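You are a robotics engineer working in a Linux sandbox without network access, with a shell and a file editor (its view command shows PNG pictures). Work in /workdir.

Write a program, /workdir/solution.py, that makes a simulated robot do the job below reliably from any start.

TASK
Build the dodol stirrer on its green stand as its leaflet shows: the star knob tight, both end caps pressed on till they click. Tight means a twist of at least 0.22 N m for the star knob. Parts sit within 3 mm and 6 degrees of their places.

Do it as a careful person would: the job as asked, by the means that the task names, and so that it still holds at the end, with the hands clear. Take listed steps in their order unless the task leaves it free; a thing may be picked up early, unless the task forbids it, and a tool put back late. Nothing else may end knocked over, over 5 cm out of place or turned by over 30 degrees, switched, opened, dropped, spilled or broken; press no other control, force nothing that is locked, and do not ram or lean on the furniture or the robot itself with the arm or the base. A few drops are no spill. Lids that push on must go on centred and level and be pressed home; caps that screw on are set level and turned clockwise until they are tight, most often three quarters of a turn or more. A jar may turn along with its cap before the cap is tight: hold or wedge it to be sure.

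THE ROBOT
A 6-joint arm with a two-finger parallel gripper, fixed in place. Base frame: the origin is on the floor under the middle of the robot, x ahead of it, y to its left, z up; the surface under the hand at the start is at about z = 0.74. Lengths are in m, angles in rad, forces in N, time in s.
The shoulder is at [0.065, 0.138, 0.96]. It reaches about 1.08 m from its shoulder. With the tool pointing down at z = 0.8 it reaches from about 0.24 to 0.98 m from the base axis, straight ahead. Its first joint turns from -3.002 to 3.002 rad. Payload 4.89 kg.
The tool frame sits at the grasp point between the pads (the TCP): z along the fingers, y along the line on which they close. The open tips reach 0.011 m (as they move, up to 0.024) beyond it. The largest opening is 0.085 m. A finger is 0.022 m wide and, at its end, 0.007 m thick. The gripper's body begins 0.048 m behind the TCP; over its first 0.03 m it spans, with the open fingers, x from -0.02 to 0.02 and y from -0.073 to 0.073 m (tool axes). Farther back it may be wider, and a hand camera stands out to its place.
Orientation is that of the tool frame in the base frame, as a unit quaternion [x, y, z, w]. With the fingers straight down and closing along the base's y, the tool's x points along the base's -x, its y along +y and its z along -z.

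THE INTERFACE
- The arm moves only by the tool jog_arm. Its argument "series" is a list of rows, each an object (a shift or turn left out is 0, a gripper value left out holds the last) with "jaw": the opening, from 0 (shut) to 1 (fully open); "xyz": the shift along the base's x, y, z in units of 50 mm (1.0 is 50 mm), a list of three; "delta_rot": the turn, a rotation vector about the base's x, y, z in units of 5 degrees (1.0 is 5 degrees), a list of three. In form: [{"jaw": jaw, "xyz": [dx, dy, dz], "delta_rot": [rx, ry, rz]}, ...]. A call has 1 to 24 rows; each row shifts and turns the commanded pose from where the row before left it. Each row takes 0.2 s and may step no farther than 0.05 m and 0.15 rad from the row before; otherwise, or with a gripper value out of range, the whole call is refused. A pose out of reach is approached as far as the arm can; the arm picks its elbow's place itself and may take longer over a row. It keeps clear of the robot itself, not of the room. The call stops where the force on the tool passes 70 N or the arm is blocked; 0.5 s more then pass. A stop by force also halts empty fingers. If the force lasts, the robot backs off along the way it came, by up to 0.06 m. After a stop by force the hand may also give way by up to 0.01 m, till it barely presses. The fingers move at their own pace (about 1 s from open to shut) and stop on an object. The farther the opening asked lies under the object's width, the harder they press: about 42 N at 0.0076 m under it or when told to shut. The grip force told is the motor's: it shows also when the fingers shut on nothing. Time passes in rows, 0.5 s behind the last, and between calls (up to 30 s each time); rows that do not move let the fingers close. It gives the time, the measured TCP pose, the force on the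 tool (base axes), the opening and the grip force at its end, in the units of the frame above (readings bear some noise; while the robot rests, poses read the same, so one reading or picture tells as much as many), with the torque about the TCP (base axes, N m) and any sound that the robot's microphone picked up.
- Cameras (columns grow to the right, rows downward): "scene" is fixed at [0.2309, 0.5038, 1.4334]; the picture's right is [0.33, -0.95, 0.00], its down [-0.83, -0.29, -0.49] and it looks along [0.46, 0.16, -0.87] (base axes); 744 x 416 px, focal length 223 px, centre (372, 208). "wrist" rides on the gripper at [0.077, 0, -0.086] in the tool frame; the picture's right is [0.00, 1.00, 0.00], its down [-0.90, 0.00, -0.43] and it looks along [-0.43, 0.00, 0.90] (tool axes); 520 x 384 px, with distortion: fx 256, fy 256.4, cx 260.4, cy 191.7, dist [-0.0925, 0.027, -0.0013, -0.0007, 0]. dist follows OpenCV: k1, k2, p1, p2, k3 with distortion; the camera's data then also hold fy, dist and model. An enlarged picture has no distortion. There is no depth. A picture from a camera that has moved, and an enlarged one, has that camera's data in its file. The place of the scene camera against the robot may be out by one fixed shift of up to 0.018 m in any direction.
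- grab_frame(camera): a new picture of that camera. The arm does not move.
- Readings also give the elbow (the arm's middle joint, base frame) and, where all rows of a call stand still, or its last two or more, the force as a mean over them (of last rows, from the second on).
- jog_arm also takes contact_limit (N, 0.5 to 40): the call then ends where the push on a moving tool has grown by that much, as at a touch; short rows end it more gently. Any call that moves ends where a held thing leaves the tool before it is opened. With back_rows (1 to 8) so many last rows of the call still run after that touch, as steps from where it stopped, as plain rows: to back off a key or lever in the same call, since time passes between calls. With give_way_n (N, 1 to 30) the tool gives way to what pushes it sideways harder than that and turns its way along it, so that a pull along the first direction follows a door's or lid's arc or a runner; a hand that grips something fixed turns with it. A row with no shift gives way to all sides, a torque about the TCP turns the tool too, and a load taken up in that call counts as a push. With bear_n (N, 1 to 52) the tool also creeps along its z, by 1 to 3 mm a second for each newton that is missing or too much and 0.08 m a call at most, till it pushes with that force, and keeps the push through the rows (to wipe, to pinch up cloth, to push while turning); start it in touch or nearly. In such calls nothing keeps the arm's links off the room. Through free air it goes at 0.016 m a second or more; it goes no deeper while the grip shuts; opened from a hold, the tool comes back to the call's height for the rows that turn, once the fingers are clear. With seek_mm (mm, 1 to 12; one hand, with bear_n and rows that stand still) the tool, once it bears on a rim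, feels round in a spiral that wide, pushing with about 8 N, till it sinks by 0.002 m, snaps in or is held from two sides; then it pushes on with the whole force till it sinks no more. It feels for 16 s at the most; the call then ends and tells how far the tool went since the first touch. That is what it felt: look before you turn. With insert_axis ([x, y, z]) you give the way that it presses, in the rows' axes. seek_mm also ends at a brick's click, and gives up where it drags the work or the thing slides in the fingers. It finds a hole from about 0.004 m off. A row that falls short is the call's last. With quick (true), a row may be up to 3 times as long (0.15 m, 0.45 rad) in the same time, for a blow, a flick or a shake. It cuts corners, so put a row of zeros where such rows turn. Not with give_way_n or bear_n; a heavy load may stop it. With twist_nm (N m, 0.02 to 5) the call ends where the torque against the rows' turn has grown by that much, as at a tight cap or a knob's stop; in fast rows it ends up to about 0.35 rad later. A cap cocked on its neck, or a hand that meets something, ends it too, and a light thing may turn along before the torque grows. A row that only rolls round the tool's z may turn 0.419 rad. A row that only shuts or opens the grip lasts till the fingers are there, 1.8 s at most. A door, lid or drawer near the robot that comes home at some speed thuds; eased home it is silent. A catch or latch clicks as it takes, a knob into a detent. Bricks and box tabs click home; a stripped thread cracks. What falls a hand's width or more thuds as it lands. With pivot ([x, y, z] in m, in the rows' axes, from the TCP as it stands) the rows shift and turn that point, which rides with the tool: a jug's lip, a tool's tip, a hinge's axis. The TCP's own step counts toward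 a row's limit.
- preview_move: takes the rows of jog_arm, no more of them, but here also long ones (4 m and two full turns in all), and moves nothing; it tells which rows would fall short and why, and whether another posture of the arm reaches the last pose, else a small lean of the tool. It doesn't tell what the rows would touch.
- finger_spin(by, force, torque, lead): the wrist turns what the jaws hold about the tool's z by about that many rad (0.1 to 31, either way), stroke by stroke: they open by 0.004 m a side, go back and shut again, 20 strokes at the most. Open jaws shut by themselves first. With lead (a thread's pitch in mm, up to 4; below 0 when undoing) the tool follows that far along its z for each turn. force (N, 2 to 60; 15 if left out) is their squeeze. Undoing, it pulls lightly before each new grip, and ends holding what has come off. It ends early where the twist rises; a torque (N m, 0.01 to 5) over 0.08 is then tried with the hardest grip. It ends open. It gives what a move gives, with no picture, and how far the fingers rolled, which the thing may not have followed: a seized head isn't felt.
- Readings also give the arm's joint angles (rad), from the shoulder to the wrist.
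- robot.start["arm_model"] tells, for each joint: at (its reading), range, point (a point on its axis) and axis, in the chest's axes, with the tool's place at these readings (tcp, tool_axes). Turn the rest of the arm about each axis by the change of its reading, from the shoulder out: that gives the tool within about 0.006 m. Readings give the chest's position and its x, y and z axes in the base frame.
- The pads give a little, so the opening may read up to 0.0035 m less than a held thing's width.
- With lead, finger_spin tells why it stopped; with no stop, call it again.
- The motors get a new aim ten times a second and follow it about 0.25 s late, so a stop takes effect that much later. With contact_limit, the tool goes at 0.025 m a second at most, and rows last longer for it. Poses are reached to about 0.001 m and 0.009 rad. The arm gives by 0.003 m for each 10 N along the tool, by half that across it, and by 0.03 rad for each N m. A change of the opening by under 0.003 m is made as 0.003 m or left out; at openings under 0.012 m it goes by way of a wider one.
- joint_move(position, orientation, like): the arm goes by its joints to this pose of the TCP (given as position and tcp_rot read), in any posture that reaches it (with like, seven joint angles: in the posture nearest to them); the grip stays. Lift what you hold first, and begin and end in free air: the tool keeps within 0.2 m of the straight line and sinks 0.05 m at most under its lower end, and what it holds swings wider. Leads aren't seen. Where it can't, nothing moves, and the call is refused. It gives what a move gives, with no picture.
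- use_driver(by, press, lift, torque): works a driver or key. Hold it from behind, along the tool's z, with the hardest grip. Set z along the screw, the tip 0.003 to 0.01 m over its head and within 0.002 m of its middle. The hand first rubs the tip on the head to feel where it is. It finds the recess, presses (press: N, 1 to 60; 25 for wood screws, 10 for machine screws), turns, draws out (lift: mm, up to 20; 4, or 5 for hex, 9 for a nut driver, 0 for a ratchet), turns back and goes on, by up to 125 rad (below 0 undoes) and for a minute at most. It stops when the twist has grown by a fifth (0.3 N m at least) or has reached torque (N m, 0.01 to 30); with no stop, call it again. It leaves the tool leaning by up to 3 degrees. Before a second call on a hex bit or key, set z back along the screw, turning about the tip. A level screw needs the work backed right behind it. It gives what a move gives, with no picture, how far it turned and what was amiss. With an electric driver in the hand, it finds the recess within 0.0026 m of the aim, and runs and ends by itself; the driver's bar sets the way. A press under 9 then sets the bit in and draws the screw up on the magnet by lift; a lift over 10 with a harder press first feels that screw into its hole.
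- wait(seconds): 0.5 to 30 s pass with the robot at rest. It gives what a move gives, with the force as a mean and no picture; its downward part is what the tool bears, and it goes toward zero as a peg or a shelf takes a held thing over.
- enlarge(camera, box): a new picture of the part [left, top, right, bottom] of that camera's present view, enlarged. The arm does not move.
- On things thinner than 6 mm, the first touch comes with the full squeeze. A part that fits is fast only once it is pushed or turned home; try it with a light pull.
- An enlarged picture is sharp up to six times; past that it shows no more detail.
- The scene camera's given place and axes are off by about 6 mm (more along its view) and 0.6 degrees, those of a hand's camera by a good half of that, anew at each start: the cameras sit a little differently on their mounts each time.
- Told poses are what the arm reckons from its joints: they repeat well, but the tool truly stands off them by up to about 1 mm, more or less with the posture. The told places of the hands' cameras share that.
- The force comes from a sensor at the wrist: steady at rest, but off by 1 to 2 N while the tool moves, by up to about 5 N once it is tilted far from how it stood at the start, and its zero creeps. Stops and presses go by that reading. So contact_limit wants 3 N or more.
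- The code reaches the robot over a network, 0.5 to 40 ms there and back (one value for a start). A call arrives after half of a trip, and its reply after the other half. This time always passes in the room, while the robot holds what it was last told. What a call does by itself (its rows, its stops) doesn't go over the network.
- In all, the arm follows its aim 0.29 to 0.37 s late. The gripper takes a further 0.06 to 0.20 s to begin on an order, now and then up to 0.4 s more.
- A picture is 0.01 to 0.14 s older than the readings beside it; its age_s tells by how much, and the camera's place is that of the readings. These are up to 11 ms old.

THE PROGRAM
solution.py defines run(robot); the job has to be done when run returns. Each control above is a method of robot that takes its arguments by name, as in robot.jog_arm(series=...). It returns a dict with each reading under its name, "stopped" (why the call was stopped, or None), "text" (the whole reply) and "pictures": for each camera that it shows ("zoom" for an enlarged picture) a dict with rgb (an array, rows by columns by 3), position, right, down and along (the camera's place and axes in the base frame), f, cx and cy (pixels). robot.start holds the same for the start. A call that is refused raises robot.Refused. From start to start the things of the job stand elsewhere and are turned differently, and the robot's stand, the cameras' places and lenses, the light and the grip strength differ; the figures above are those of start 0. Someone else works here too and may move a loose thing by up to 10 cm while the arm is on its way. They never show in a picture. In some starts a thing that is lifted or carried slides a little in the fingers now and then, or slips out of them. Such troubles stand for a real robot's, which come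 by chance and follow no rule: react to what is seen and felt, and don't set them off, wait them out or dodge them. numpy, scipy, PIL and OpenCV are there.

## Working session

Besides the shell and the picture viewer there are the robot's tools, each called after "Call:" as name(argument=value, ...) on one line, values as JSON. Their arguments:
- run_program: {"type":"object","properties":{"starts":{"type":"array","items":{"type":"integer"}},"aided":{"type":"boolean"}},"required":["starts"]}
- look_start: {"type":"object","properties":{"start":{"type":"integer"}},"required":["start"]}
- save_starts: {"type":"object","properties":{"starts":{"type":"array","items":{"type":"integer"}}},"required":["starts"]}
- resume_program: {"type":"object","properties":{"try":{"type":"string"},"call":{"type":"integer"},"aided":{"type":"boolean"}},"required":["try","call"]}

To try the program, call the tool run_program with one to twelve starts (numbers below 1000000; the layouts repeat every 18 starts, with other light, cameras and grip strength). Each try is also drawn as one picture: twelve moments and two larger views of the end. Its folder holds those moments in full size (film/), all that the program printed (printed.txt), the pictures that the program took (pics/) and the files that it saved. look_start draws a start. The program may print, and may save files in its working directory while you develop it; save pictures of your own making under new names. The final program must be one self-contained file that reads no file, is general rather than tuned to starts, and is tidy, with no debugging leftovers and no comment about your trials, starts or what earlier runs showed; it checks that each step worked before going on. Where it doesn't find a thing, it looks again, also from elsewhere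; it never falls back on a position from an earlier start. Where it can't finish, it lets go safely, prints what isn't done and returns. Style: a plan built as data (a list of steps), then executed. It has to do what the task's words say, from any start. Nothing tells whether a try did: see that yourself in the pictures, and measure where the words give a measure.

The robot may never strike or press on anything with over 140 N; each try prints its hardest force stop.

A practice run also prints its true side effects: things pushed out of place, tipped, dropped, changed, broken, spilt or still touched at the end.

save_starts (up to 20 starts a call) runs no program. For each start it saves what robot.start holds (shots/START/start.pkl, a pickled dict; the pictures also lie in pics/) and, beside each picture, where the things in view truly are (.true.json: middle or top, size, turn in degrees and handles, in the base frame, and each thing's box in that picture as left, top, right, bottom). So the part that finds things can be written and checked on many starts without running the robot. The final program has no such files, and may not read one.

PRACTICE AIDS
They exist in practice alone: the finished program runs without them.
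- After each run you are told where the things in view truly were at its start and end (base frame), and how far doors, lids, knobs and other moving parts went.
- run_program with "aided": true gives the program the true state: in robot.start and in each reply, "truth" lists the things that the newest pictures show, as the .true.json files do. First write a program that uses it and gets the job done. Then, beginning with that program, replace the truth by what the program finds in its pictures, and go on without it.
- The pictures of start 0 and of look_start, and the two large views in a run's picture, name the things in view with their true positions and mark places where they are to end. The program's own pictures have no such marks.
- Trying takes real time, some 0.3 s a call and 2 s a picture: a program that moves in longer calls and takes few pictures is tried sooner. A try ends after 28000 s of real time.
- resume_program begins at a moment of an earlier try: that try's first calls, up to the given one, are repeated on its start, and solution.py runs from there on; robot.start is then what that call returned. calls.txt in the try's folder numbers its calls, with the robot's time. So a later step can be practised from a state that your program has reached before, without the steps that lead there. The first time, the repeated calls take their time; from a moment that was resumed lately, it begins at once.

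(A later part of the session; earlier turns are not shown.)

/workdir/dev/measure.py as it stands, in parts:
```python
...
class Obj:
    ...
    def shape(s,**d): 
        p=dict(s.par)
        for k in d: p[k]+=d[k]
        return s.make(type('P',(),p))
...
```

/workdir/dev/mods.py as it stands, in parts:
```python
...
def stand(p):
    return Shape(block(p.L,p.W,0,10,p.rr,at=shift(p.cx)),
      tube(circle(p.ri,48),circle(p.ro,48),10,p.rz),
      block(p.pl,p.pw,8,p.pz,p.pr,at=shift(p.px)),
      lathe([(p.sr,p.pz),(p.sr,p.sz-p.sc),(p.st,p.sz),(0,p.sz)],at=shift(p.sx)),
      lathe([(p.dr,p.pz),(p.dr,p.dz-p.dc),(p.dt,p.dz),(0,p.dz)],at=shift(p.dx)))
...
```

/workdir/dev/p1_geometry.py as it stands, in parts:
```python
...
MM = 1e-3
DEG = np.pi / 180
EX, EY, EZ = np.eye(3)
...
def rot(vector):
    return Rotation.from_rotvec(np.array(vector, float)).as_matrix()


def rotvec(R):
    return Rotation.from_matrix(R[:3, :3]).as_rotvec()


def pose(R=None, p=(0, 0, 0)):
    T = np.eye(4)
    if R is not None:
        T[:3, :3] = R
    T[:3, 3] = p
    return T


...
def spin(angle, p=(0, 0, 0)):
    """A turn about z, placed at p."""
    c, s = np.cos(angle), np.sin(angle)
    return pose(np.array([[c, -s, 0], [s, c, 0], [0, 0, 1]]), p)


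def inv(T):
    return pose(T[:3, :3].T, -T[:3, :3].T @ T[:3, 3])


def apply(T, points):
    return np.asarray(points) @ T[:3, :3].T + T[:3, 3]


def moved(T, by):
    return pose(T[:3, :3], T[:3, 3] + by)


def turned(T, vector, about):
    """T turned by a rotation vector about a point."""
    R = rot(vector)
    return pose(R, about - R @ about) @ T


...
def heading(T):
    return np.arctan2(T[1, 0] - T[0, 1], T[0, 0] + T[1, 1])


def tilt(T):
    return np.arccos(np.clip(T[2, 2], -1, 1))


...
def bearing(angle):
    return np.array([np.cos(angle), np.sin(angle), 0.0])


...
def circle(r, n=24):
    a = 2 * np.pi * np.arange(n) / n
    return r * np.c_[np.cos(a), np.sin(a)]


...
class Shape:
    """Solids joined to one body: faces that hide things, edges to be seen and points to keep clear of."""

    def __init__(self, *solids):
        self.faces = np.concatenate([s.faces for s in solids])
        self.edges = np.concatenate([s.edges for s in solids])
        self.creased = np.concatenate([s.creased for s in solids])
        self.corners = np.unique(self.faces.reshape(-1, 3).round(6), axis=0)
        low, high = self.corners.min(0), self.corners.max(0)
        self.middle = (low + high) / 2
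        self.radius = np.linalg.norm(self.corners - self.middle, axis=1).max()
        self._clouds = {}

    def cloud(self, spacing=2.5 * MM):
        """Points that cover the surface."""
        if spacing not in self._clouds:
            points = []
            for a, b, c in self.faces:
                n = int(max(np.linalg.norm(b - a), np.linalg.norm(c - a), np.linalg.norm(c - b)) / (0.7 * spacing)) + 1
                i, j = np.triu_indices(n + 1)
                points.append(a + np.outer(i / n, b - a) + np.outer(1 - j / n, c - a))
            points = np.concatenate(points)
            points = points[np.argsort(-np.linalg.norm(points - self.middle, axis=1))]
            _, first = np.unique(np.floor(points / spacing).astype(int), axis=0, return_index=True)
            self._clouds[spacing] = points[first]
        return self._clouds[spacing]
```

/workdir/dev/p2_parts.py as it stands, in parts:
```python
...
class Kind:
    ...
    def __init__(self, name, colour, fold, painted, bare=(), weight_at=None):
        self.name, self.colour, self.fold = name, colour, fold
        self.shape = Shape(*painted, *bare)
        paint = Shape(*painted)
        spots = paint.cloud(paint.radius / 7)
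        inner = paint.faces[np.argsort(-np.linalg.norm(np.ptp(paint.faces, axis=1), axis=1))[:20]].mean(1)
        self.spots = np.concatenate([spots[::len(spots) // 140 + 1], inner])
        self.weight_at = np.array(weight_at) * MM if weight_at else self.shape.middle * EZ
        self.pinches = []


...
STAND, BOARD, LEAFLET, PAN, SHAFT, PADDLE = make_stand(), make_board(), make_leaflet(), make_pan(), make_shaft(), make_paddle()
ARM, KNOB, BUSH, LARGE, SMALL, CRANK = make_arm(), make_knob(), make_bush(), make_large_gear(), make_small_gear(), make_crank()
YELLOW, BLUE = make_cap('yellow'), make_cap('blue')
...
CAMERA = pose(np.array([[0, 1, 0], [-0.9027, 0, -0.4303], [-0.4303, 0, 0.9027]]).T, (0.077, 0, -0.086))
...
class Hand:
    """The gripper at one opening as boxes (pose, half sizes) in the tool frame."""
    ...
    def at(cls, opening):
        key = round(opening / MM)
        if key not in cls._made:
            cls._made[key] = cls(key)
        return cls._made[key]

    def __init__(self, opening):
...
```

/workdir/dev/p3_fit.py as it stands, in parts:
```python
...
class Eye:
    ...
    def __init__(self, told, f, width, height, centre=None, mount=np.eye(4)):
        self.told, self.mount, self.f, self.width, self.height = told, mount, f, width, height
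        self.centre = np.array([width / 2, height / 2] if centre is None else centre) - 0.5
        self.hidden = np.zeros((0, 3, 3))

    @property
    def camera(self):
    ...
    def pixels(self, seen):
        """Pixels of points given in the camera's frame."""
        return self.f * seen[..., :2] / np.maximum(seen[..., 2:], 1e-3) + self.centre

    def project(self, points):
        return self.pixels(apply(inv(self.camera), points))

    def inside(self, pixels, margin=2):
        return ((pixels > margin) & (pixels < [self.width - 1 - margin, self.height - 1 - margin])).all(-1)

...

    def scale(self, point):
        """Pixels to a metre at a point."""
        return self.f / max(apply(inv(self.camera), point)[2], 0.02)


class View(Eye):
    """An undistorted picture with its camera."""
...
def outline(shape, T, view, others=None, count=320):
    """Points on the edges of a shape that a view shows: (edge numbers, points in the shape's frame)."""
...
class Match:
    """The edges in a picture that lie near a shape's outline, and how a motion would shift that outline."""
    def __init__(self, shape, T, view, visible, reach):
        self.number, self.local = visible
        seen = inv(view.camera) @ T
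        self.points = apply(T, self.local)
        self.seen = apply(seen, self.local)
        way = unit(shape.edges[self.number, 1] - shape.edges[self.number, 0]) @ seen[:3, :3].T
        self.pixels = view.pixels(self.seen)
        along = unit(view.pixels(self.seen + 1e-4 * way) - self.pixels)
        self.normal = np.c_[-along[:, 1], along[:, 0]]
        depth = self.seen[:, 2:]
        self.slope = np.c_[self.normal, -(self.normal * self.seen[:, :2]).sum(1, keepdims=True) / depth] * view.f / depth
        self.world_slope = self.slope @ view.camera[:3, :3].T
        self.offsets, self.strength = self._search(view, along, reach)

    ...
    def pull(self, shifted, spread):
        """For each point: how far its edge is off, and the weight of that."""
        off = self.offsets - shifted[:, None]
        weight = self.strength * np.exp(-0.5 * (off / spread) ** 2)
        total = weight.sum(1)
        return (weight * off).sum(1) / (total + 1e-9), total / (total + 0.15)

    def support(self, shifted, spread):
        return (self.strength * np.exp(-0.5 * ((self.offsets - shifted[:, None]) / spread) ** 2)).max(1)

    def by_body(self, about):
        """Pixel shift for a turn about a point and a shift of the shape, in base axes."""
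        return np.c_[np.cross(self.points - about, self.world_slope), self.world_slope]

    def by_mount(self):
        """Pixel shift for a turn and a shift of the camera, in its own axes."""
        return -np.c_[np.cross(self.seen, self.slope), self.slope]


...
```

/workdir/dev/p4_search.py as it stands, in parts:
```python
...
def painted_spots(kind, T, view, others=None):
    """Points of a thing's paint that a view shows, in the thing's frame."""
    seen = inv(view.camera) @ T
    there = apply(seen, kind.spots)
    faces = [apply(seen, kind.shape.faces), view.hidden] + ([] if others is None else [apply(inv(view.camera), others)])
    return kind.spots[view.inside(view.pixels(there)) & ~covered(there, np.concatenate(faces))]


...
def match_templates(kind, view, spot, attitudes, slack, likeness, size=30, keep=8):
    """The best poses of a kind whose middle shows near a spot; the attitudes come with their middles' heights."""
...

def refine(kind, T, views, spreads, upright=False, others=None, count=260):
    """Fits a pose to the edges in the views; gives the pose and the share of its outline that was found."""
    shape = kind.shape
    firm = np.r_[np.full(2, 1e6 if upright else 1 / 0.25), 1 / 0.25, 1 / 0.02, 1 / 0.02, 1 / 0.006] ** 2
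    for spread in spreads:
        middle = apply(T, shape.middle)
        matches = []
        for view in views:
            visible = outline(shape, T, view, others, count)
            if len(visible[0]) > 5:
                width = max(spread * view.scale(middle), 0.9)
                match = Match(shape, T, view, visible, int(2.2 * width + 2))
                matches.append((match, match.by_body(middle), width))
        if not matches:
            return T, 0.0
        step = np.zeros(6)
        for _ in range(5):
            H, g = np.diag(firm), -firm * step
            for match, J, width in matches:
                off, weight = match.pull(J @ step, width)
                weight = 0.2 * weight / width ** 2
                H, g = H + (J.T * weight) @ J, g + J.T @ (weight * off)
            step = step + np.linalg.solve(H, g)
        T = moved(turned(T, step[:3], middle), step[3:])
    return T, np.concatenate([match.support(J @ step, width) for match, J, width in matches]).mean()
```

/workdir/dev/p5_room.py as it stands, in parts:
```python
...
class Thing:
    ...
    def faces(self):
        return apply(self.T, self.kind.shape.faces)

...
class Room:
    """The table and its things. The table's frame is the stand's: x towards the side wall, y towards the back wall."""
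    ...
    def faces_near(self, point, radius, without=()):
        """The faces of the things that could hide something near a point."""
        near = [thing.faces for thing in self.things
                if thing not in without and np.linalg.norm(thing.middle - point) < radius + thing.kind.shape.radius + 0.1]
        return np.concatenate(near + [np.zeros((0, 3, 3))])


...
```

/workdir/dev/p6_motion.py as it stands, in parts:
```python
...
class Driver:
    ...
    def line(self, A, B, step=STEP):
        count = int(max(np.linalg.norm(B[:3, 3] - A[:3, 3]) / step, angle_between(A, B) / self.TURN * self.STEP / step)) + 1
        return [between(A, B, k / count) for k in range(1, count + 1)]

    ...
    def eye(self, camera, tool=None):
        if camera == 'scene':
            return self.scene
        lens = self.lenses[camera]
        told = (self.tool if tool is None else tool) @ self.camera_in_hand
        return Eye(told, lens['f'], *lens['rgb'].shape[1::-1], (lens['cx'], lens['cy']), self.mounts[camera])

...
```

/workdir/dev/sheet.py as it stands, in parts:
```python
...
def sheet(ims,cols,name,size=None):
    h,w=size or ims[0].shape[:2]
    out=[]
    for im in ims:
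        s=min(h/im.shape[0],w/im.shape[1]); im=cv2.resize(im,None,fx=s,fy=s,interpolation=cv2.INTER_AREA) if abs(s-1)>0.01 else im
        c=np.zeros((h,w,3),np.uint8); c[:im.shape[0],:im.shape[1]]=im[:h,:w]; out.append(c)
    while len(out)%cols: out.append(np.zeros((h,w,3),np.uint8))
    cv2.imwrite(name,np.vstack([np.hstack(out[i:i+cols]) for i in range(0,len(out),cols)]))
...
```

View /workdir/tmp/s.png

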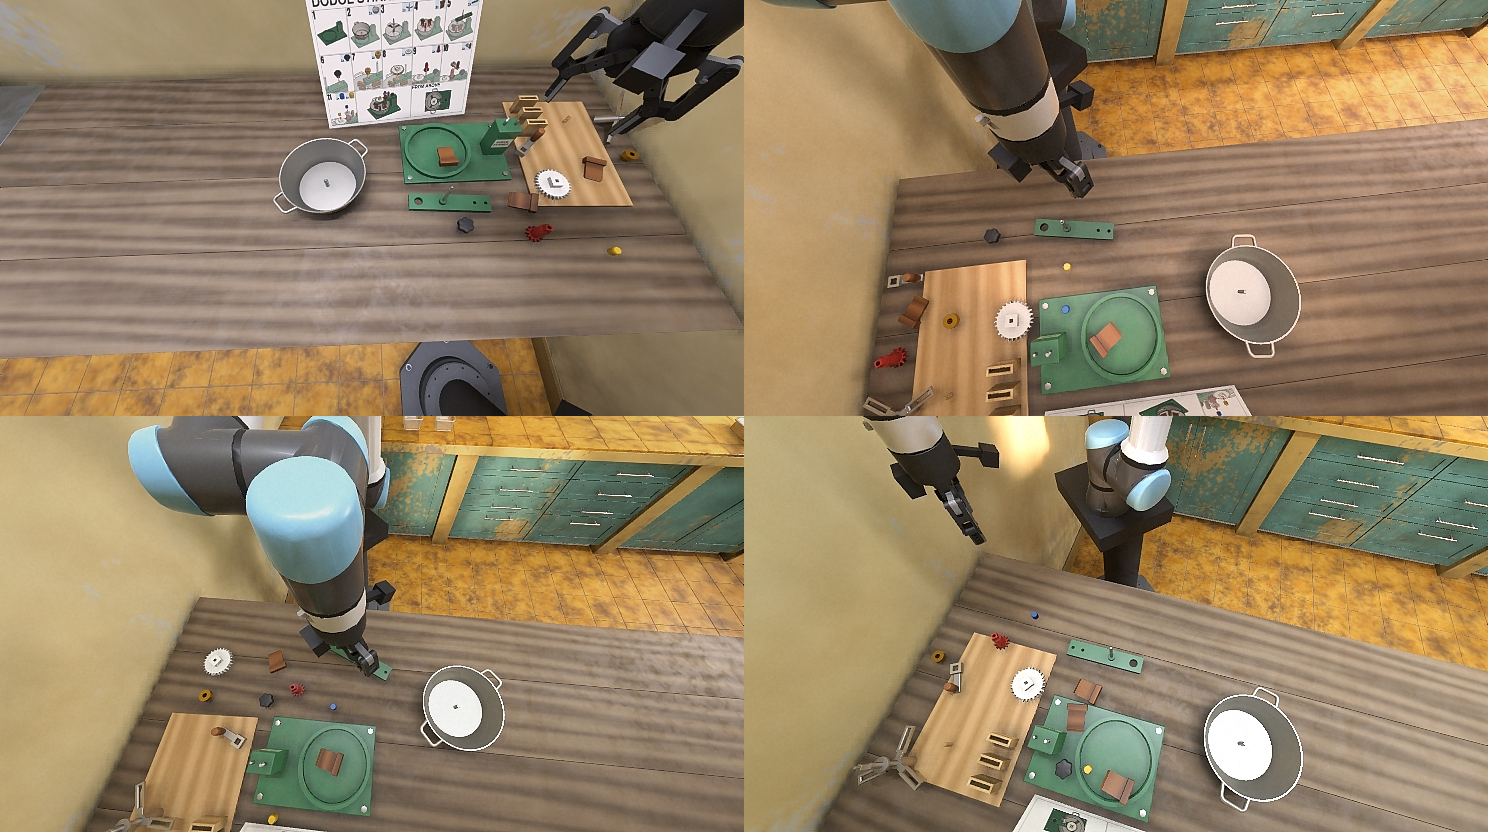

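```bash
cd /workdir/dev; python - <<'E'
s=open('p4_search.py').read()
a=s.index("def refine(")
s=s[:a]+'''def matches(kind, T, views, spread, others=None, count=260):
    """The edges near a thing's outline in each view that shows it, with the spread in pixels."""
    middle = apply(T, kind.shape.middle)
    for view in views:
        visible = outline(kind.shape, T, view, others, count) if view.takes_in(middle, kind.shape.radius) else [[]]
        if len(visible[0]) > 5:
            width = max(spread * view.scale(middle), 0.9)
            yield view, Match(kind.shape, T, view, visible, int(2.2 * width + 2)), width


def solve(terms, doubt, drift=0.0):
    """The step that lays outlines on their edges. `doubt` is each unknown's spread, `drift` how far it has gone already."""
    firm = 1 / np.asarray(doubt) ** 2
    step = np.zeros(len(firm))
    for _ in range(5):
        H, g = np.diag(firm), -firm * (step + drift)
        for match, J, width in terms:
            off, weight = match.pull(J @ step, width)
            weight = 0.2 * match.trust * weight / width ** 2
            H, g = H + (J.T * weight) @ J, g + J.T @ (weight * off)
        step = step + np.linalg.solve(H, g)
    return step


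FREE = np.array([0.25, 0.25, 0.25, 0.02, 0.02, 0.006])
UPRIGHT = np.array([1e-6, 1e-6, 0.25, 0.02, 0.02, 0.006])
ON_LEVEL = np.array([1e-6, 1e-6, 0.25, 0.02, 0.02, 1e-6])


def refine(kind, T, views, spreads, doubt=FREE, others=None, count=260):
    """Fits a pose to the edges in the views; gives the pose and the share of its outline that was found."""
    for spread in spreads:
        middle = apply(T, kind.shape.middle)
        terms = [(match, match.by_body(middle), width) for _, match, width in matches(kind, T, views, spread * MM, others, count)]
        if not terms:
            return T, 0.0
        step = solve(terms, doubt)
        T = moved(turned(T, step[:3], middle), step[3:])
    return T, np.concatenate([match.support(J @ step, width) for match, J, width in terms]).mean()


def calibrate(things, views, mounts, spreads, room):
    """Corrects the cameras' mounts, and the places of things that stand level, until the views agree."""
    doubt = np.r_[np.tile([0.02] * 3 + [0.01] * 3, len(mounts)), np.tile(ON_LEVEL, len(things))]
    for spread in spreads:
        terms = []
        for k, thing in enumerate(things, len(mounts)):
            others = room.faces_near(thing.middle, thing.kind.shape.radius, [thing])
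            for view, match, width in matches(thing.kind, thing.T, views, spread * MM, others, 400):
                J = np.zeros((len(match.points), len(doubt) // 6, 6))
                J[:, k] = match.by_body(thing.middle)
                J[:, [n for n, mount in enumerate(mounts) if mount is view.mount]] = match.by_mount()[:, None]
                terms.append((match, J.reshape(len(J), -1), width))
        steps = solve(terms, doubt).reshape(-1, 6)
        for mount, step in zip(mounts, steps):
            mount[:] = mount @ pose(rot(step[:3]), step[3:])
        for thing, step in zip(things, steps[len(mounts):]):
            thing.T = moved(turned(thing.T, step[:3], thing.middle), step[3:])
'''
open('p4_search.py','w').write(s)
s=open('p3_fit.py').read()
s=s.replace('''    def scale(self, point):''','''    def takes_in(self, point, radius):
        seen = apply(inv(self.camera), point)
        return seen[2] > 0.02 and self.inside(self.pixels(seen), -1.5 * radius * self.f / seen[2])

    def scale(self, point):''')
s=s.replace("        self.number, self.local = visible\n","        self.number, self.local = visible\n        self.trust = view.trust\n")
s=s.replace("        self.hidden = np.zeros((0, 3, 3))\n","        self.hidden = np.zeros((0, 3, 3))\n        self.trust = 1.0\n")
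open('p3_fit.py','w').write(s)
E
cat > data.py <<'E'
"""survey datasets (development only)"""
import glob,time,json
from measure import *
from p6_motion import *
NAMES={'stirrer pan':PAN,'paddle shaft':SHAFT,'stirrer paddle':PADDLE,'gear arm':ARM,'brass bush':BUSH,'large gear':LARGE,'small gear':SMALL,'crank':CRANK,'star knob':KNOB,'yellow end cap':YELLOW,'blue end cap':BLUE}
GOOD=[18,19,20,21,22,23,24,25,26,28,30,32,34,35,36,37,38]
def load(n):
    D=pickle.load(open(sorted(glob.glob(f'/workdir/runs/0*_start{n}/log.pkl'))[-1],'rb'))
    mounts={'wrist':np.eye(4),'scene':np.eye(4)}; views=[]
    for l in D['log']:
        v=View(l['pic'],mounts[l['cam']]); v.tag=l['tag']; v.cam=l['cam']; v.tool=l['T']
        if v.cam=='wrist': v.hidden=apply(inv(CAMERA),Hand.at(l['w']).faces)
        views.append(v)
    truth=[t for t in json.load(open(f'/workdir/shots/{n%18}/pics/000_scene.true.json'))['things'] if t['name'] in NAMES]
    return D['start'],mounts,views,truth
E
cat > t6.py <<'E'
from data import *
S=pickle.load(open('/workdir/tmp/stands.pkl','rb')); out={}
for n in GOOD:
    st,mounts,views,truth=load(n); t0=time.time()
    W=[v for v in views if v.cam=='wrist']; sc=[v for v in views if v.cam=='scene']
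    T=spin(heading(S[n%18]),(*S[n%18][:2,3],0.74))
    T,f=refine(STAND,T,W,[15,10,6,3],ON_LEVEL); stand=Thing(STAND,T); room=Room(stand)
    calibrate([stand],W,[mounts['wrist']],[2.5,1.5,1,0.6,0.5],room)
    f=refine(STAND,stand.T,W,[0.5],ON_LEVEL)[1]
    Ts,fs=refine(STAND,stand.T,sc,[15,10,6,3,2],UPRIGHT); v=sc[0]
    mounts['scene'][:]=inv(v.told)@stand.T@inv(Ts)@v.told
    calibrate([stand],views,list(mounts.values()),[2,1,0.6],room)
    m=mounts['wrist']; ms=mounts['scene']
    print(n,(stand.T[:2,3]*1000).round(1),round(heading(stand.T)/DEG,2),round(f,2),'wrist',(rotvec(m)/DEG).round(2),(m[:3,3]*1000).round(1),'scene',round(fs,2),(rotvec(ms)/DEG).round(1),(ms[:3,3]*1000).round(0),round(time.time()-t0,1))
    out[n]=dict(stand=stand.T,mounts=mounts)
pickle.dump(out,open('/workdir/tmp/calib.pkl','wb'))
E
python t6.py
```

```text
18 [421.1 612.6] -44.96 0.66 wrist [ 0.1  -0.22 -0.04] [-5.   0.8  0.2] scene 0.84 [ 0.5  0.  -0.4] [5. 1. 8.] 0.4
19 [350.9 681.3] -45.04 0.58 wrist [-0.36  0.11 -0.2 ] [-0.5 -4.8  5.6] scene 0.85 [ 0.2 -1.  -0.2] [5. 0. 4.] 0.3
20 [384.7 646.3] -44.97 0.65 wrist [ 0.01 -0.19 -0.21] [ 1.7 -4.  -2.8] scene 0.76 [-0.1 -0.4 -0.3] [-4.  3. 11.] 0.4
21 [455.3 576.2] -44.96 0.66 wrist [ 0.15  0.03 -0.46] [-0.7  3.1 -5.6] scene 0.79 [ 0.2 -0.5 -0.5] [-1.  7.  9.] 0.3
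22 [457.  647.2] -45.01 0.68 wrist [-0.24 -0.13  0.02] [-0.7 -0.6  2.2] scene 0.78 [-0.3 -1.   0.2] [ 4.  4. 18.] 0.4
23 [680.3  85.7] -89.97 0.7 wrist [-0.26  0.2  -0.12] [-1.7  0.2  2.2] scene 0.76 [ 0.3  0.9 -0.7] [2. 3. 5.] 0.4
24 [680.8 135.6] -89.93 0.67 wrist [ 0.03 -0.02 -0.05] [  1.6   2.  -10.2] scene 0.76 [-0.5 -0.5 -0.4] [-7.  6.  8.] 0.4
25 [492.1 611.5] -44.98 0.65 wrist [ 0.03 -0.34 -0.7 ] [-0.7 -0.2  7.2] scene 0.8 [ 0.4 -0.6  0.7] [-5.  9. 19.] 0.4
26 [829.7 185.2] -89.94 0.68 wrist [ 0.09 -0.02 -0.18] [-0.9  0.3 -2.9] scene 0.79 [ 0.2  0.1 -0.3] [2. 3. 8.] 0.4
28 [457.1 576.4] -45.04 0.69 wrist [ 0.09 -0.03 -0.04] [-1.  -6.2 13. ] scene 0.83 [ 0.1  0.2 -0.2] [1. 6. 6.] 0.4
30 [455.9 576. ] -44.95 0.68 wrist [ 0.01  0.49 -0.28] [-0.8  2.4  0.7] scene 0.84 [-0.1  0.8 -0.3] [ 1.  5. 16.] 0.4
32 [457.  646.7] -45.02 0.72 wrist [-0.15 -0.31  0.04] [-1.7  3.7 -3.8] scene 0.82 [0.9 0.5 0.3] [ 4.  7. 13.] 0.4
34 [455.9 717.4] -44.95 0.63 wrist [-0.1  -0.3  -0.24] [-2.8 -4.3 -4.9] scene 0.78 [-0.6 -0.2 -0.3] [ 3. -1. 20.] 0.4
35 [491.4 682.8] -44.97 0.66 wrist [ 0.04 -0.18 -0.34] [0.3 2.1 0.4] scene 0.85 [ 0.2 -0.3 -0.1] [ 2.  3. 10.] 0.4
36 [420.8 611.4] -44.99 0.72 wrist [-0.24 -0.17 -0.17] [ 0.8 -0.5  1.9] scene 0.84 [ 0.1  0.4 -0.3] [-5.  0.  0.] 0.4
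37 [349.8 682. ] -45.09 0.69 wrist [-0.01 -0.05  0.44] [3.1 0.6 7.8] scene 0.84 [ 0.5 -0.8  0.4] [ 6.  5. 27.] 0.4
38 [385.5 646.8] -45.04 0.63 wrist [ 0.32  0.15 -0.09] [-0.4 -3.4 -6.2] scene 0.07 [0.1 1.1 1.3] [-17. -10.   3.] 0.4
```

```bash
cd /workdir/dev; cat > t7.py <<'E'
from data import *
C=pickle.load(open('/workdir/tmp/calib.pkl','rb')); out={}
for n in [18,19,20,21,22,23,24,25,26,28,30,32,34,35,36,37]:
    st,mounts,views,truth=load(n); t0=time.time()
    for k in mounts: mounts[k][:]=C[n]['mounts'][k]
    res=[]; line=''
    for t in truth:
        kind=NAMES[t['name']]; c=np.array(t['centre']); cands=[]
        V=[v for v in views if v.tag=='survey' and v.inside(v.project(c),20)]
        tl=t['tilt']*DEG
        for az in (np.arange(24)*15*DEG if tl>2*DEG else [0]):
            for ya in (np.arange(0,360//max(kind.fold,1),10 if tl>2*DEG else 3)*DEG if kind.fold else [0]):
                cands.append(rot(bearing(az)*tl)@spin(ya)[:3,:3])
        turns=np.array(cands); hs=np.full(len(turns),c[2]); best=[]
        for v in V[:3]:
            for sc,T in match_templates(kind,v,c,(turns,hs),0.003,np.zeros(v.tone.shape[:2],np.float32),keep=3):
                best.append(refine(kind,T,V,[2.5,1.5,1],UPRIGHT if tl<2*DEG else FREE)[::-1])
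        f,T=max(best,key=lambda b:b[0]); res.append((kind.name,T,f))
        e=(apply(T,kind.shape.middle)-c)*1000
        line+=' %s %.2f/%.1f/%d|'%(kind.name[:2]+kind.name[-1],f,np.linalg.norm(e),abs(tilt(T)/DEG-t['tilt']))
    out[n]=res; print(n,line,round(time.time()-t0))
pickle.dump(out,open('/workdir/tmp/gt.pkl','wb'))
E
python t7.py
```

```text
18  pan 0.66/0.4/0| pat 0.20/12.0/0| pae 0.72/1.7/1| pae 0.80/0.6/0| pae 0.67/3.6/2| gem 0.82/0.9/0| brh 0.76/1.6/0| lar 0.69/1.6/0| smr 0.66/0.8/0| crk 0.71/1.8/0| stb 0.71/1.6/0| yep 0.75/2.6/0| blp 0.75/0.8/0| 3
19  pan 0.58/1.8/0| pat 0.18/9.3/0| pae 0.60/2.8/3| pae 0.68/1.8/0| pae 0.61/2.9/1| gem 0.67/2.9/0| brh 0.62/2.0/0| lar 0.44/5.5/0| smr 0.48/7.6/0| crk 0.51/3.8/0| stb 0.60/6.0/0| yep 0.57/4.9/0| blp 0.57/2.0/0| 2
20  pan 0.68/2.3/0| pat 0.29/3.4/0| pae 0.83/1.2/1| pae 0.72/1.3/0| pae 0.79/1.2/2| gem 0.84/1.9/0| brh 0.84/1.5/0| lar 0.74/1.9/0| smr 0.65/1.2/0| crk 0.70/1.4/0| stb 0.77/0.8/0| yep 0.84/1.9/0| blp 0.86/1.3/0| 2
21  pan 0.62/1.2/0| pat 0.23/12.5/0| pae 0.75/0.6/0| pae 0.68/1.1/1| pae 0.75/1.1/0| gem 0.85/1.3/0| brh 0.77/0.9/1| lar 0.77/1.0/0| smr 0.71/2.7/0| crk 0.74/0.3/0| stb 0.83/1.2/0| yep 0.87/1.4/0| blp 0.73/1.4/0| 2
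22  pan 0.62/2.4/0| pat 0.67/2.5/0| pae 0.78/1.5/0| pae 0.77/1.1/0| pae 0.60/0.9/0| gem 0.81/1.5/0| brh 0.86/1.0/0| lar 0.75/1.3/0| smr 0.67/0.7/0| crk 0.79/2.0/0| stb 0.44/1.9/0| yep 0.76/2.0/0| blp 0.79/0.6/0| 2
23  pan 0.66/0.4/0| pat 0.57/1.0/0| pae 0.79/0.8/1| pae 0.81/1.1/1| gem 0.81/0.7/0| brh 0.87/1.3/0| lar 0.51/1.2/0| smr 0.58/1.2/0| crk 0.72/0.7/0| stb 0.76/1.1/0| yep 0.69/1.7/0| blp 0.57/10.5/0| 2
24  pan 0.78/2.2/0| pat 0.20/12.6/0| pae 0.72/0.3/0| pae 0.72/1.2/0| pae 0.78/0.9/0| gem 0.78/2.1/0| brh 0.80/0.8/0| lar 0.65/0.8/0| smr 0.61/1.4/0| crk 0.70/1.7/0| stb 0.83/1.1/0| yep 0.73/1.4/0| blp 0.77/0.9/0| 2
25  pan 0.59/1.4/0| pat 0.21/11.8/0| pae 0.69/1.1/0| pae 0.70/0.8/0| pae 0.63/0.7/0| gem 0.84/1.0/0| brh 0.84/1.1/0| lar 0.64/1.3/0| smr 0.65/1.9/0| crk 0.68/0.6/0| stb 0.77/2.7/0| yep 0.90/1.5/4| blp 0.83/1.2/0| 2
26  pan 0.75/0.8/0| pat 0.55/1.9/0| pae 0.75/1.0/0| pae 0.76/0.8/0| pae 0.55/1.1/2| gem 0.86/1.4/0| brh 0.84/1.1/0| lar 0.67/0.9/0| smr 0.68/1.1/0| crk 0.73/1.0/0| stb 0.85/1.5/0| yep 0.86/1.2/0| 2
28  pan 0.66/2.0/0| pat 0.35/18.5/0| pae 0.74/1.8/0| pae 0.77/1.1/0| pae 0.81/1.3/0| gem 0.86/1.3/0| brh 0.83/1.3/0| lar 0.62/1.1/0| smr 0.70/1.4/0| crk 0.81/1.2/0| stb 0.75/1.0/0| yep 0.86/1.1/0| blp 0.75/1.8/0| 2
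30  pan 0.62/0.9/0| pat 0.38/2.5/0| pae 0.71/0.7/2| pae 0.80/0.6/0| pae 0.78/0.8/0| gem 0.82/1.4/0| brh 0.89/0.7/0| lar 0.74/1.0/0| smr 0.69/1.1/0| crk 0.73/0.5/0| stb 0.72/0.4/0| yep 0.81/0.6/0| blp 0.72/0.8/0| 2
32  pan 0.64/1.5/0| pat 0.19/11.7/0| pae 0.74/0.9/0| pae 0.66/0.8/0| pae 0.78/0.9/0| gem 0.75/2.3/0| brh 0.84/5.6/0| lar 0.66/1.2/0| smr 0.60/7.8/0| crk 0.65/2.4/0| stb 0.70/1.6/0| yep 0.80/1.2/0| blp 0.81/1.1/0| 2
34  pan 0.63/1.4/0| pat 0.21/9.9/0| pae 0.64/2.0/2| pae 0.82/1.8/1| pae 0.69/0.5/0| gem 0.74/1.9/0| brh 0.74/1.9/0| lar 0.56/1.6/0| smr 0.56/2.6/0| crk 0.76/1.0/0| stb 0.83/1.4/0| yep 0.53/3.1/0| blp 0.71/0.7/0| 2
35  pan 0.77/2.1/0| pat 0.22/14.7/0| pae 0.63/1.0/0| pae 0.57/3.1/0| pae 0.63/1.0/0| gem 0.78/0.8/0| brh 0.78/0.6/0| lar 0.57/0.8/0| smr 0.68/0.4/0| crk 0.65/0.8/0| stb 0.61/0.5/0| yep 0.81/1.1/0| blp 0.77/0.5/2| 2
36  pan 0.65/1.2/0| pat 0.19/14.5/0| pae 0.78/0.7/1| pae 0.83/0.8/0| pae 0.69/0.7/1| gem 0.86/0.6/0| brh 0.80/0.8/0| lar 0.75/0.3/0| smr 0.71/0.8/0| crk 0.74/0.8/0| stb 0.74/1.2/0| yep 0.84/1.2/0| blp 0.80/0.9/0| 2
37  pan 0.67/0.8/0| pat 0.20/10.6/0| pae 0.66/1.5/1| pae 0.76/0.4/0| pae 0.52/2.1/1| gem 0.79/2.6/0| brh 0.75/1.4/0| lar 0.61/2.6/0| smr 0.59/1.8/0| crk 0.60/1.6/0| stb 0.69/8.2/0| yep 0.53/2.8/0| blp 0.61/1.7/0| 2
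```

```bash
cd /workdir/dev; python - <<'E'
s=open('p2_parts.py').read()
s=s.replace('''        self.shape = Shape(*painted, *bare)
        paint = Shape(*painted)
        spots = paint.cloud(paint.radius / 7)
        inner = paint.faces[np.argsort(-np.linalg.norm(np.ptp(paint.faces, axis=1), axis=1))[:20]].mean(1)
        self.spots = np.concatenate([spots[::len(spots) // 140 + 1], inner])
''','''        self.shape = Shape(*painted, *bare, centred=fold != 1)
        self.spots = Shape(*painted).scatter(160)
''')
open('p2_parts.py','w').write(s)
s=open('p1_geometry.py').read()
s=s.replace("    def __init__(self, *solids):","    def __init__(self, *solids, centred=False):")
s=s.replace("        self.middle = (low + high) / 2\n","        self.middle = (low + high) / 2 * (EZ if centred else 1)\n")
s=s.replace('''    def cloud(self''','''    def scatter(self, count):
        """Points spread over the surface by area."""
        a, b, c = self.faces.transpose(1, 0, 2)
        area = np.cumsum(np.linalg.norm(np.cross(b - a, c - a), axis=1))
        k = np.searchsorted(area, (np.arange(count) + 0.5) / count * area[-1])
        shares = np.random.default_rng(0).dirichlet([1.5] * 3, count)
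        return np.einsum('ij,ijk->ik', shares, self.faces[k])

    def cloud(self''')
open('p1_geometry.py','w').write(s)
E
cat > t8.py <<'E'
from data import *
C=pickle.load(open('/workdir/tmp/calib.pkl','rb')); G=pickle.load(open('/workdir/tmp/gt.pkl','rb')); K={k.name:k for k in NAMES.values()}
S={}; rng=np.random.default_rng(0)
def sample(v,P):
    px=v.project(P); px=px[v.inside(px)].round().astype(int); return v.tone[px[:,1],px[:,0]]
for n in G:
    if n in (19,32,37): continue
    st,mounts,views,truth=load(n)
    for k in mounts: mounts[k][:]=C[n]['mounts'][k]
    F=C[n]['stand']; R=lambda x0,x1,y0,y1,z,m=60: apply(F,np.c_[rng.uniform(x0,x1,m),rng.uniform(y0,y1,m),np.full(m,z)])
    for v in views:
        if v.tag!='survey': continue
        tab=sample(v,R(-0.3,0.5,-0.45,0.3,0,3000)); ref=np.median(tab,0)
        if v is views[0] or v.cam=='scene': print(n,v.cam,np.round([ref[0]-ref[1],ref[1]-ref[2],ref.mean()],2),end=';')
        add=lambda name,t: S.setdefault(name,[]).append(t-ref)
        add('table',sample(v,R(-0.1,0.5,-0.45,-0.35,0))); add('board',sample(v,R(0.3,0.42,-0.12,0.05,0.008,30))); add('wall',sample(v,R(0.66,0.8,-0.3,0.3,0,20)))
        add('stand',sample(v,R(-0.1,0.1,-0.1,-0.07,0.01,20)))
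        for name,T,f in G[n]:
            if f>0.5: add(name,sample(v,apply(T,painted_spots(K[name],T,v)))[::2])
S={k:np.concatenate(v) for k,v in S.items()}; pickle.dump(S,open('/workdir/tmp/col.pkl','wb'))
ims=[]
for name,t in S.items():
    im=np.full((260,480,3),255,np.uint8); a,b,l=t[:,0]-t[:,1],t[:,1]-t[:,2],t.mean(1)
    for (x,y,ox) in ((a,b,100),(a+b,l,330)):
        cv2.line(im,(ox,0),(ox,260),(200,200,200)); cv2.line(im,(ox-100,160),(ox+130,160),(200,200,200))
        for xx,yy,c in zip(x,y,np.clip(np.exp(t+[4.85,4.72,4.6])-20,0,230)): cv2.circle(im,(int(ox+xx*100*(1 if ox==100 else 0.7)),int(160-yy*100)),1,c[::-1].tolist(),-1)
    cv2.putText(im,name,(3,15),0,0.5,(0,0,0)); ims.append(im)
    print('\n%-15s'%name,*['%s %s'%(k,np.percentile(x,[10,50,90]).round(2)) for k,x in (('rg',a),('gb',b),('l',l))],end='')
sheet(ims,4,'/workdir/tmp/s.png')
E
python t8.py
```

```text
18 wrist [0.1  0.17 4.74];18 scene [0.11 0.2  4.75];20 wrist [0.09 0.15 4.61];20 scene [0.05 0.1  4.7 ];21 wrist [0.09 0.16 4.81];21 scene [0.13 0.24 4.74];22 wrist [0.11 0.23 4.65];22 scene [0.1  0.24 4.72];23 wrist [0.04 0.16 4.79];23 scene [0.05 0.19 4.7 ];24 wrist [0.1  0.22 4.76];24 scene [0.11 0.25 4.81];25 wrist [0.04 0.13 4.96];25 scene [0.01 0.13 4.79];26 wrist [0.06 0.14 4.7 ];26 scene [0.07 0.18 4.63];28 wrist [0.05 0.16 4.99];28 scene [0.01 0.13 4.92];30 wrist [0.05 0.1  4.82];30 scene [0.07 0.11 4.75];34 wrist [0.16 0.2  4.9 ];34 scene [0.08 0.15 4.82];35 wrist [0.12 0.25 4.46];35 scene [0.1  0.23 4.32];36 wrist [0.11 0.15 4.86];36 scene [0.1  0.18 4.63];
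table           rg [0.02 0.04 0.06] gb [-0.05 -0.02  0.01] l [-0.19 -0.01  0.11]
board           rg [0.1  0.14 0.2 ] gb [0.08 0.15 0.2 ] l [0.05 0.21 0.33]
wall            rg [-0.    0.03  0.11] gb [0.03 0.11 0.16] l [0.03 0.25 0.53]
stand           rg [-0.47 -0.36 -0.23] gb [-0.12  0.02  0.09] l [-0.34 -0.05  0.2 ]
pan             rg [-0.08 -0.06  0.  ] gb [-0.18 -0.12 -0.01] l [-0.31  0.08  0.74]
paddle          rg [0.09 0.23 0.3 ] gb [-0.03  0.11  0.22] l [-0.6  -0.21  0.01]
gear arm        rg [-0.43 -0.35 -0.18] gb [-0.06  0.03  0.11] l [-0.66 -0.04  0.18]
brass bush      rg [0.05 0.2  0.3 ] gb [0.29 0.65 0.83] l [-0.88 -0.38  0.13]
large gear      rg [-0.09 -0.06 -0.02] gb [-0.18 -0.14 -0.1 ] l [-0.04  0.58  0.75]
small gear      rg [0.33 0.67 0.82] gb [-0.12 -0.02  0.07] l [-0.85 -0.48 -0.15]
crank           rg [0.06 0.24 0.31] gb [0.02 0.17 0.26] l [-0.66 -0.36 -0.03]
star knob       rg [-0.23 -0.07  0.03] gb [-0.22 -0.14 -0.01] l [-0.97 -0.51 -0.18]
yellow end cap  rg [-0.05  0.1   0.18] gb [0.28 0.64 0.94] l [-0.49 -0.15  0.28]
blue end cap    rg [-0.49 -0.32 -0.05] gb [-0.65 -0.52 -0.22] l [-0.62 -0.25  0.09]
paddle shaft    rg [-0.    0.06  0.15] gb [-0.09  0.    0.11] l [-0.28 -0.04  0.22]
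```

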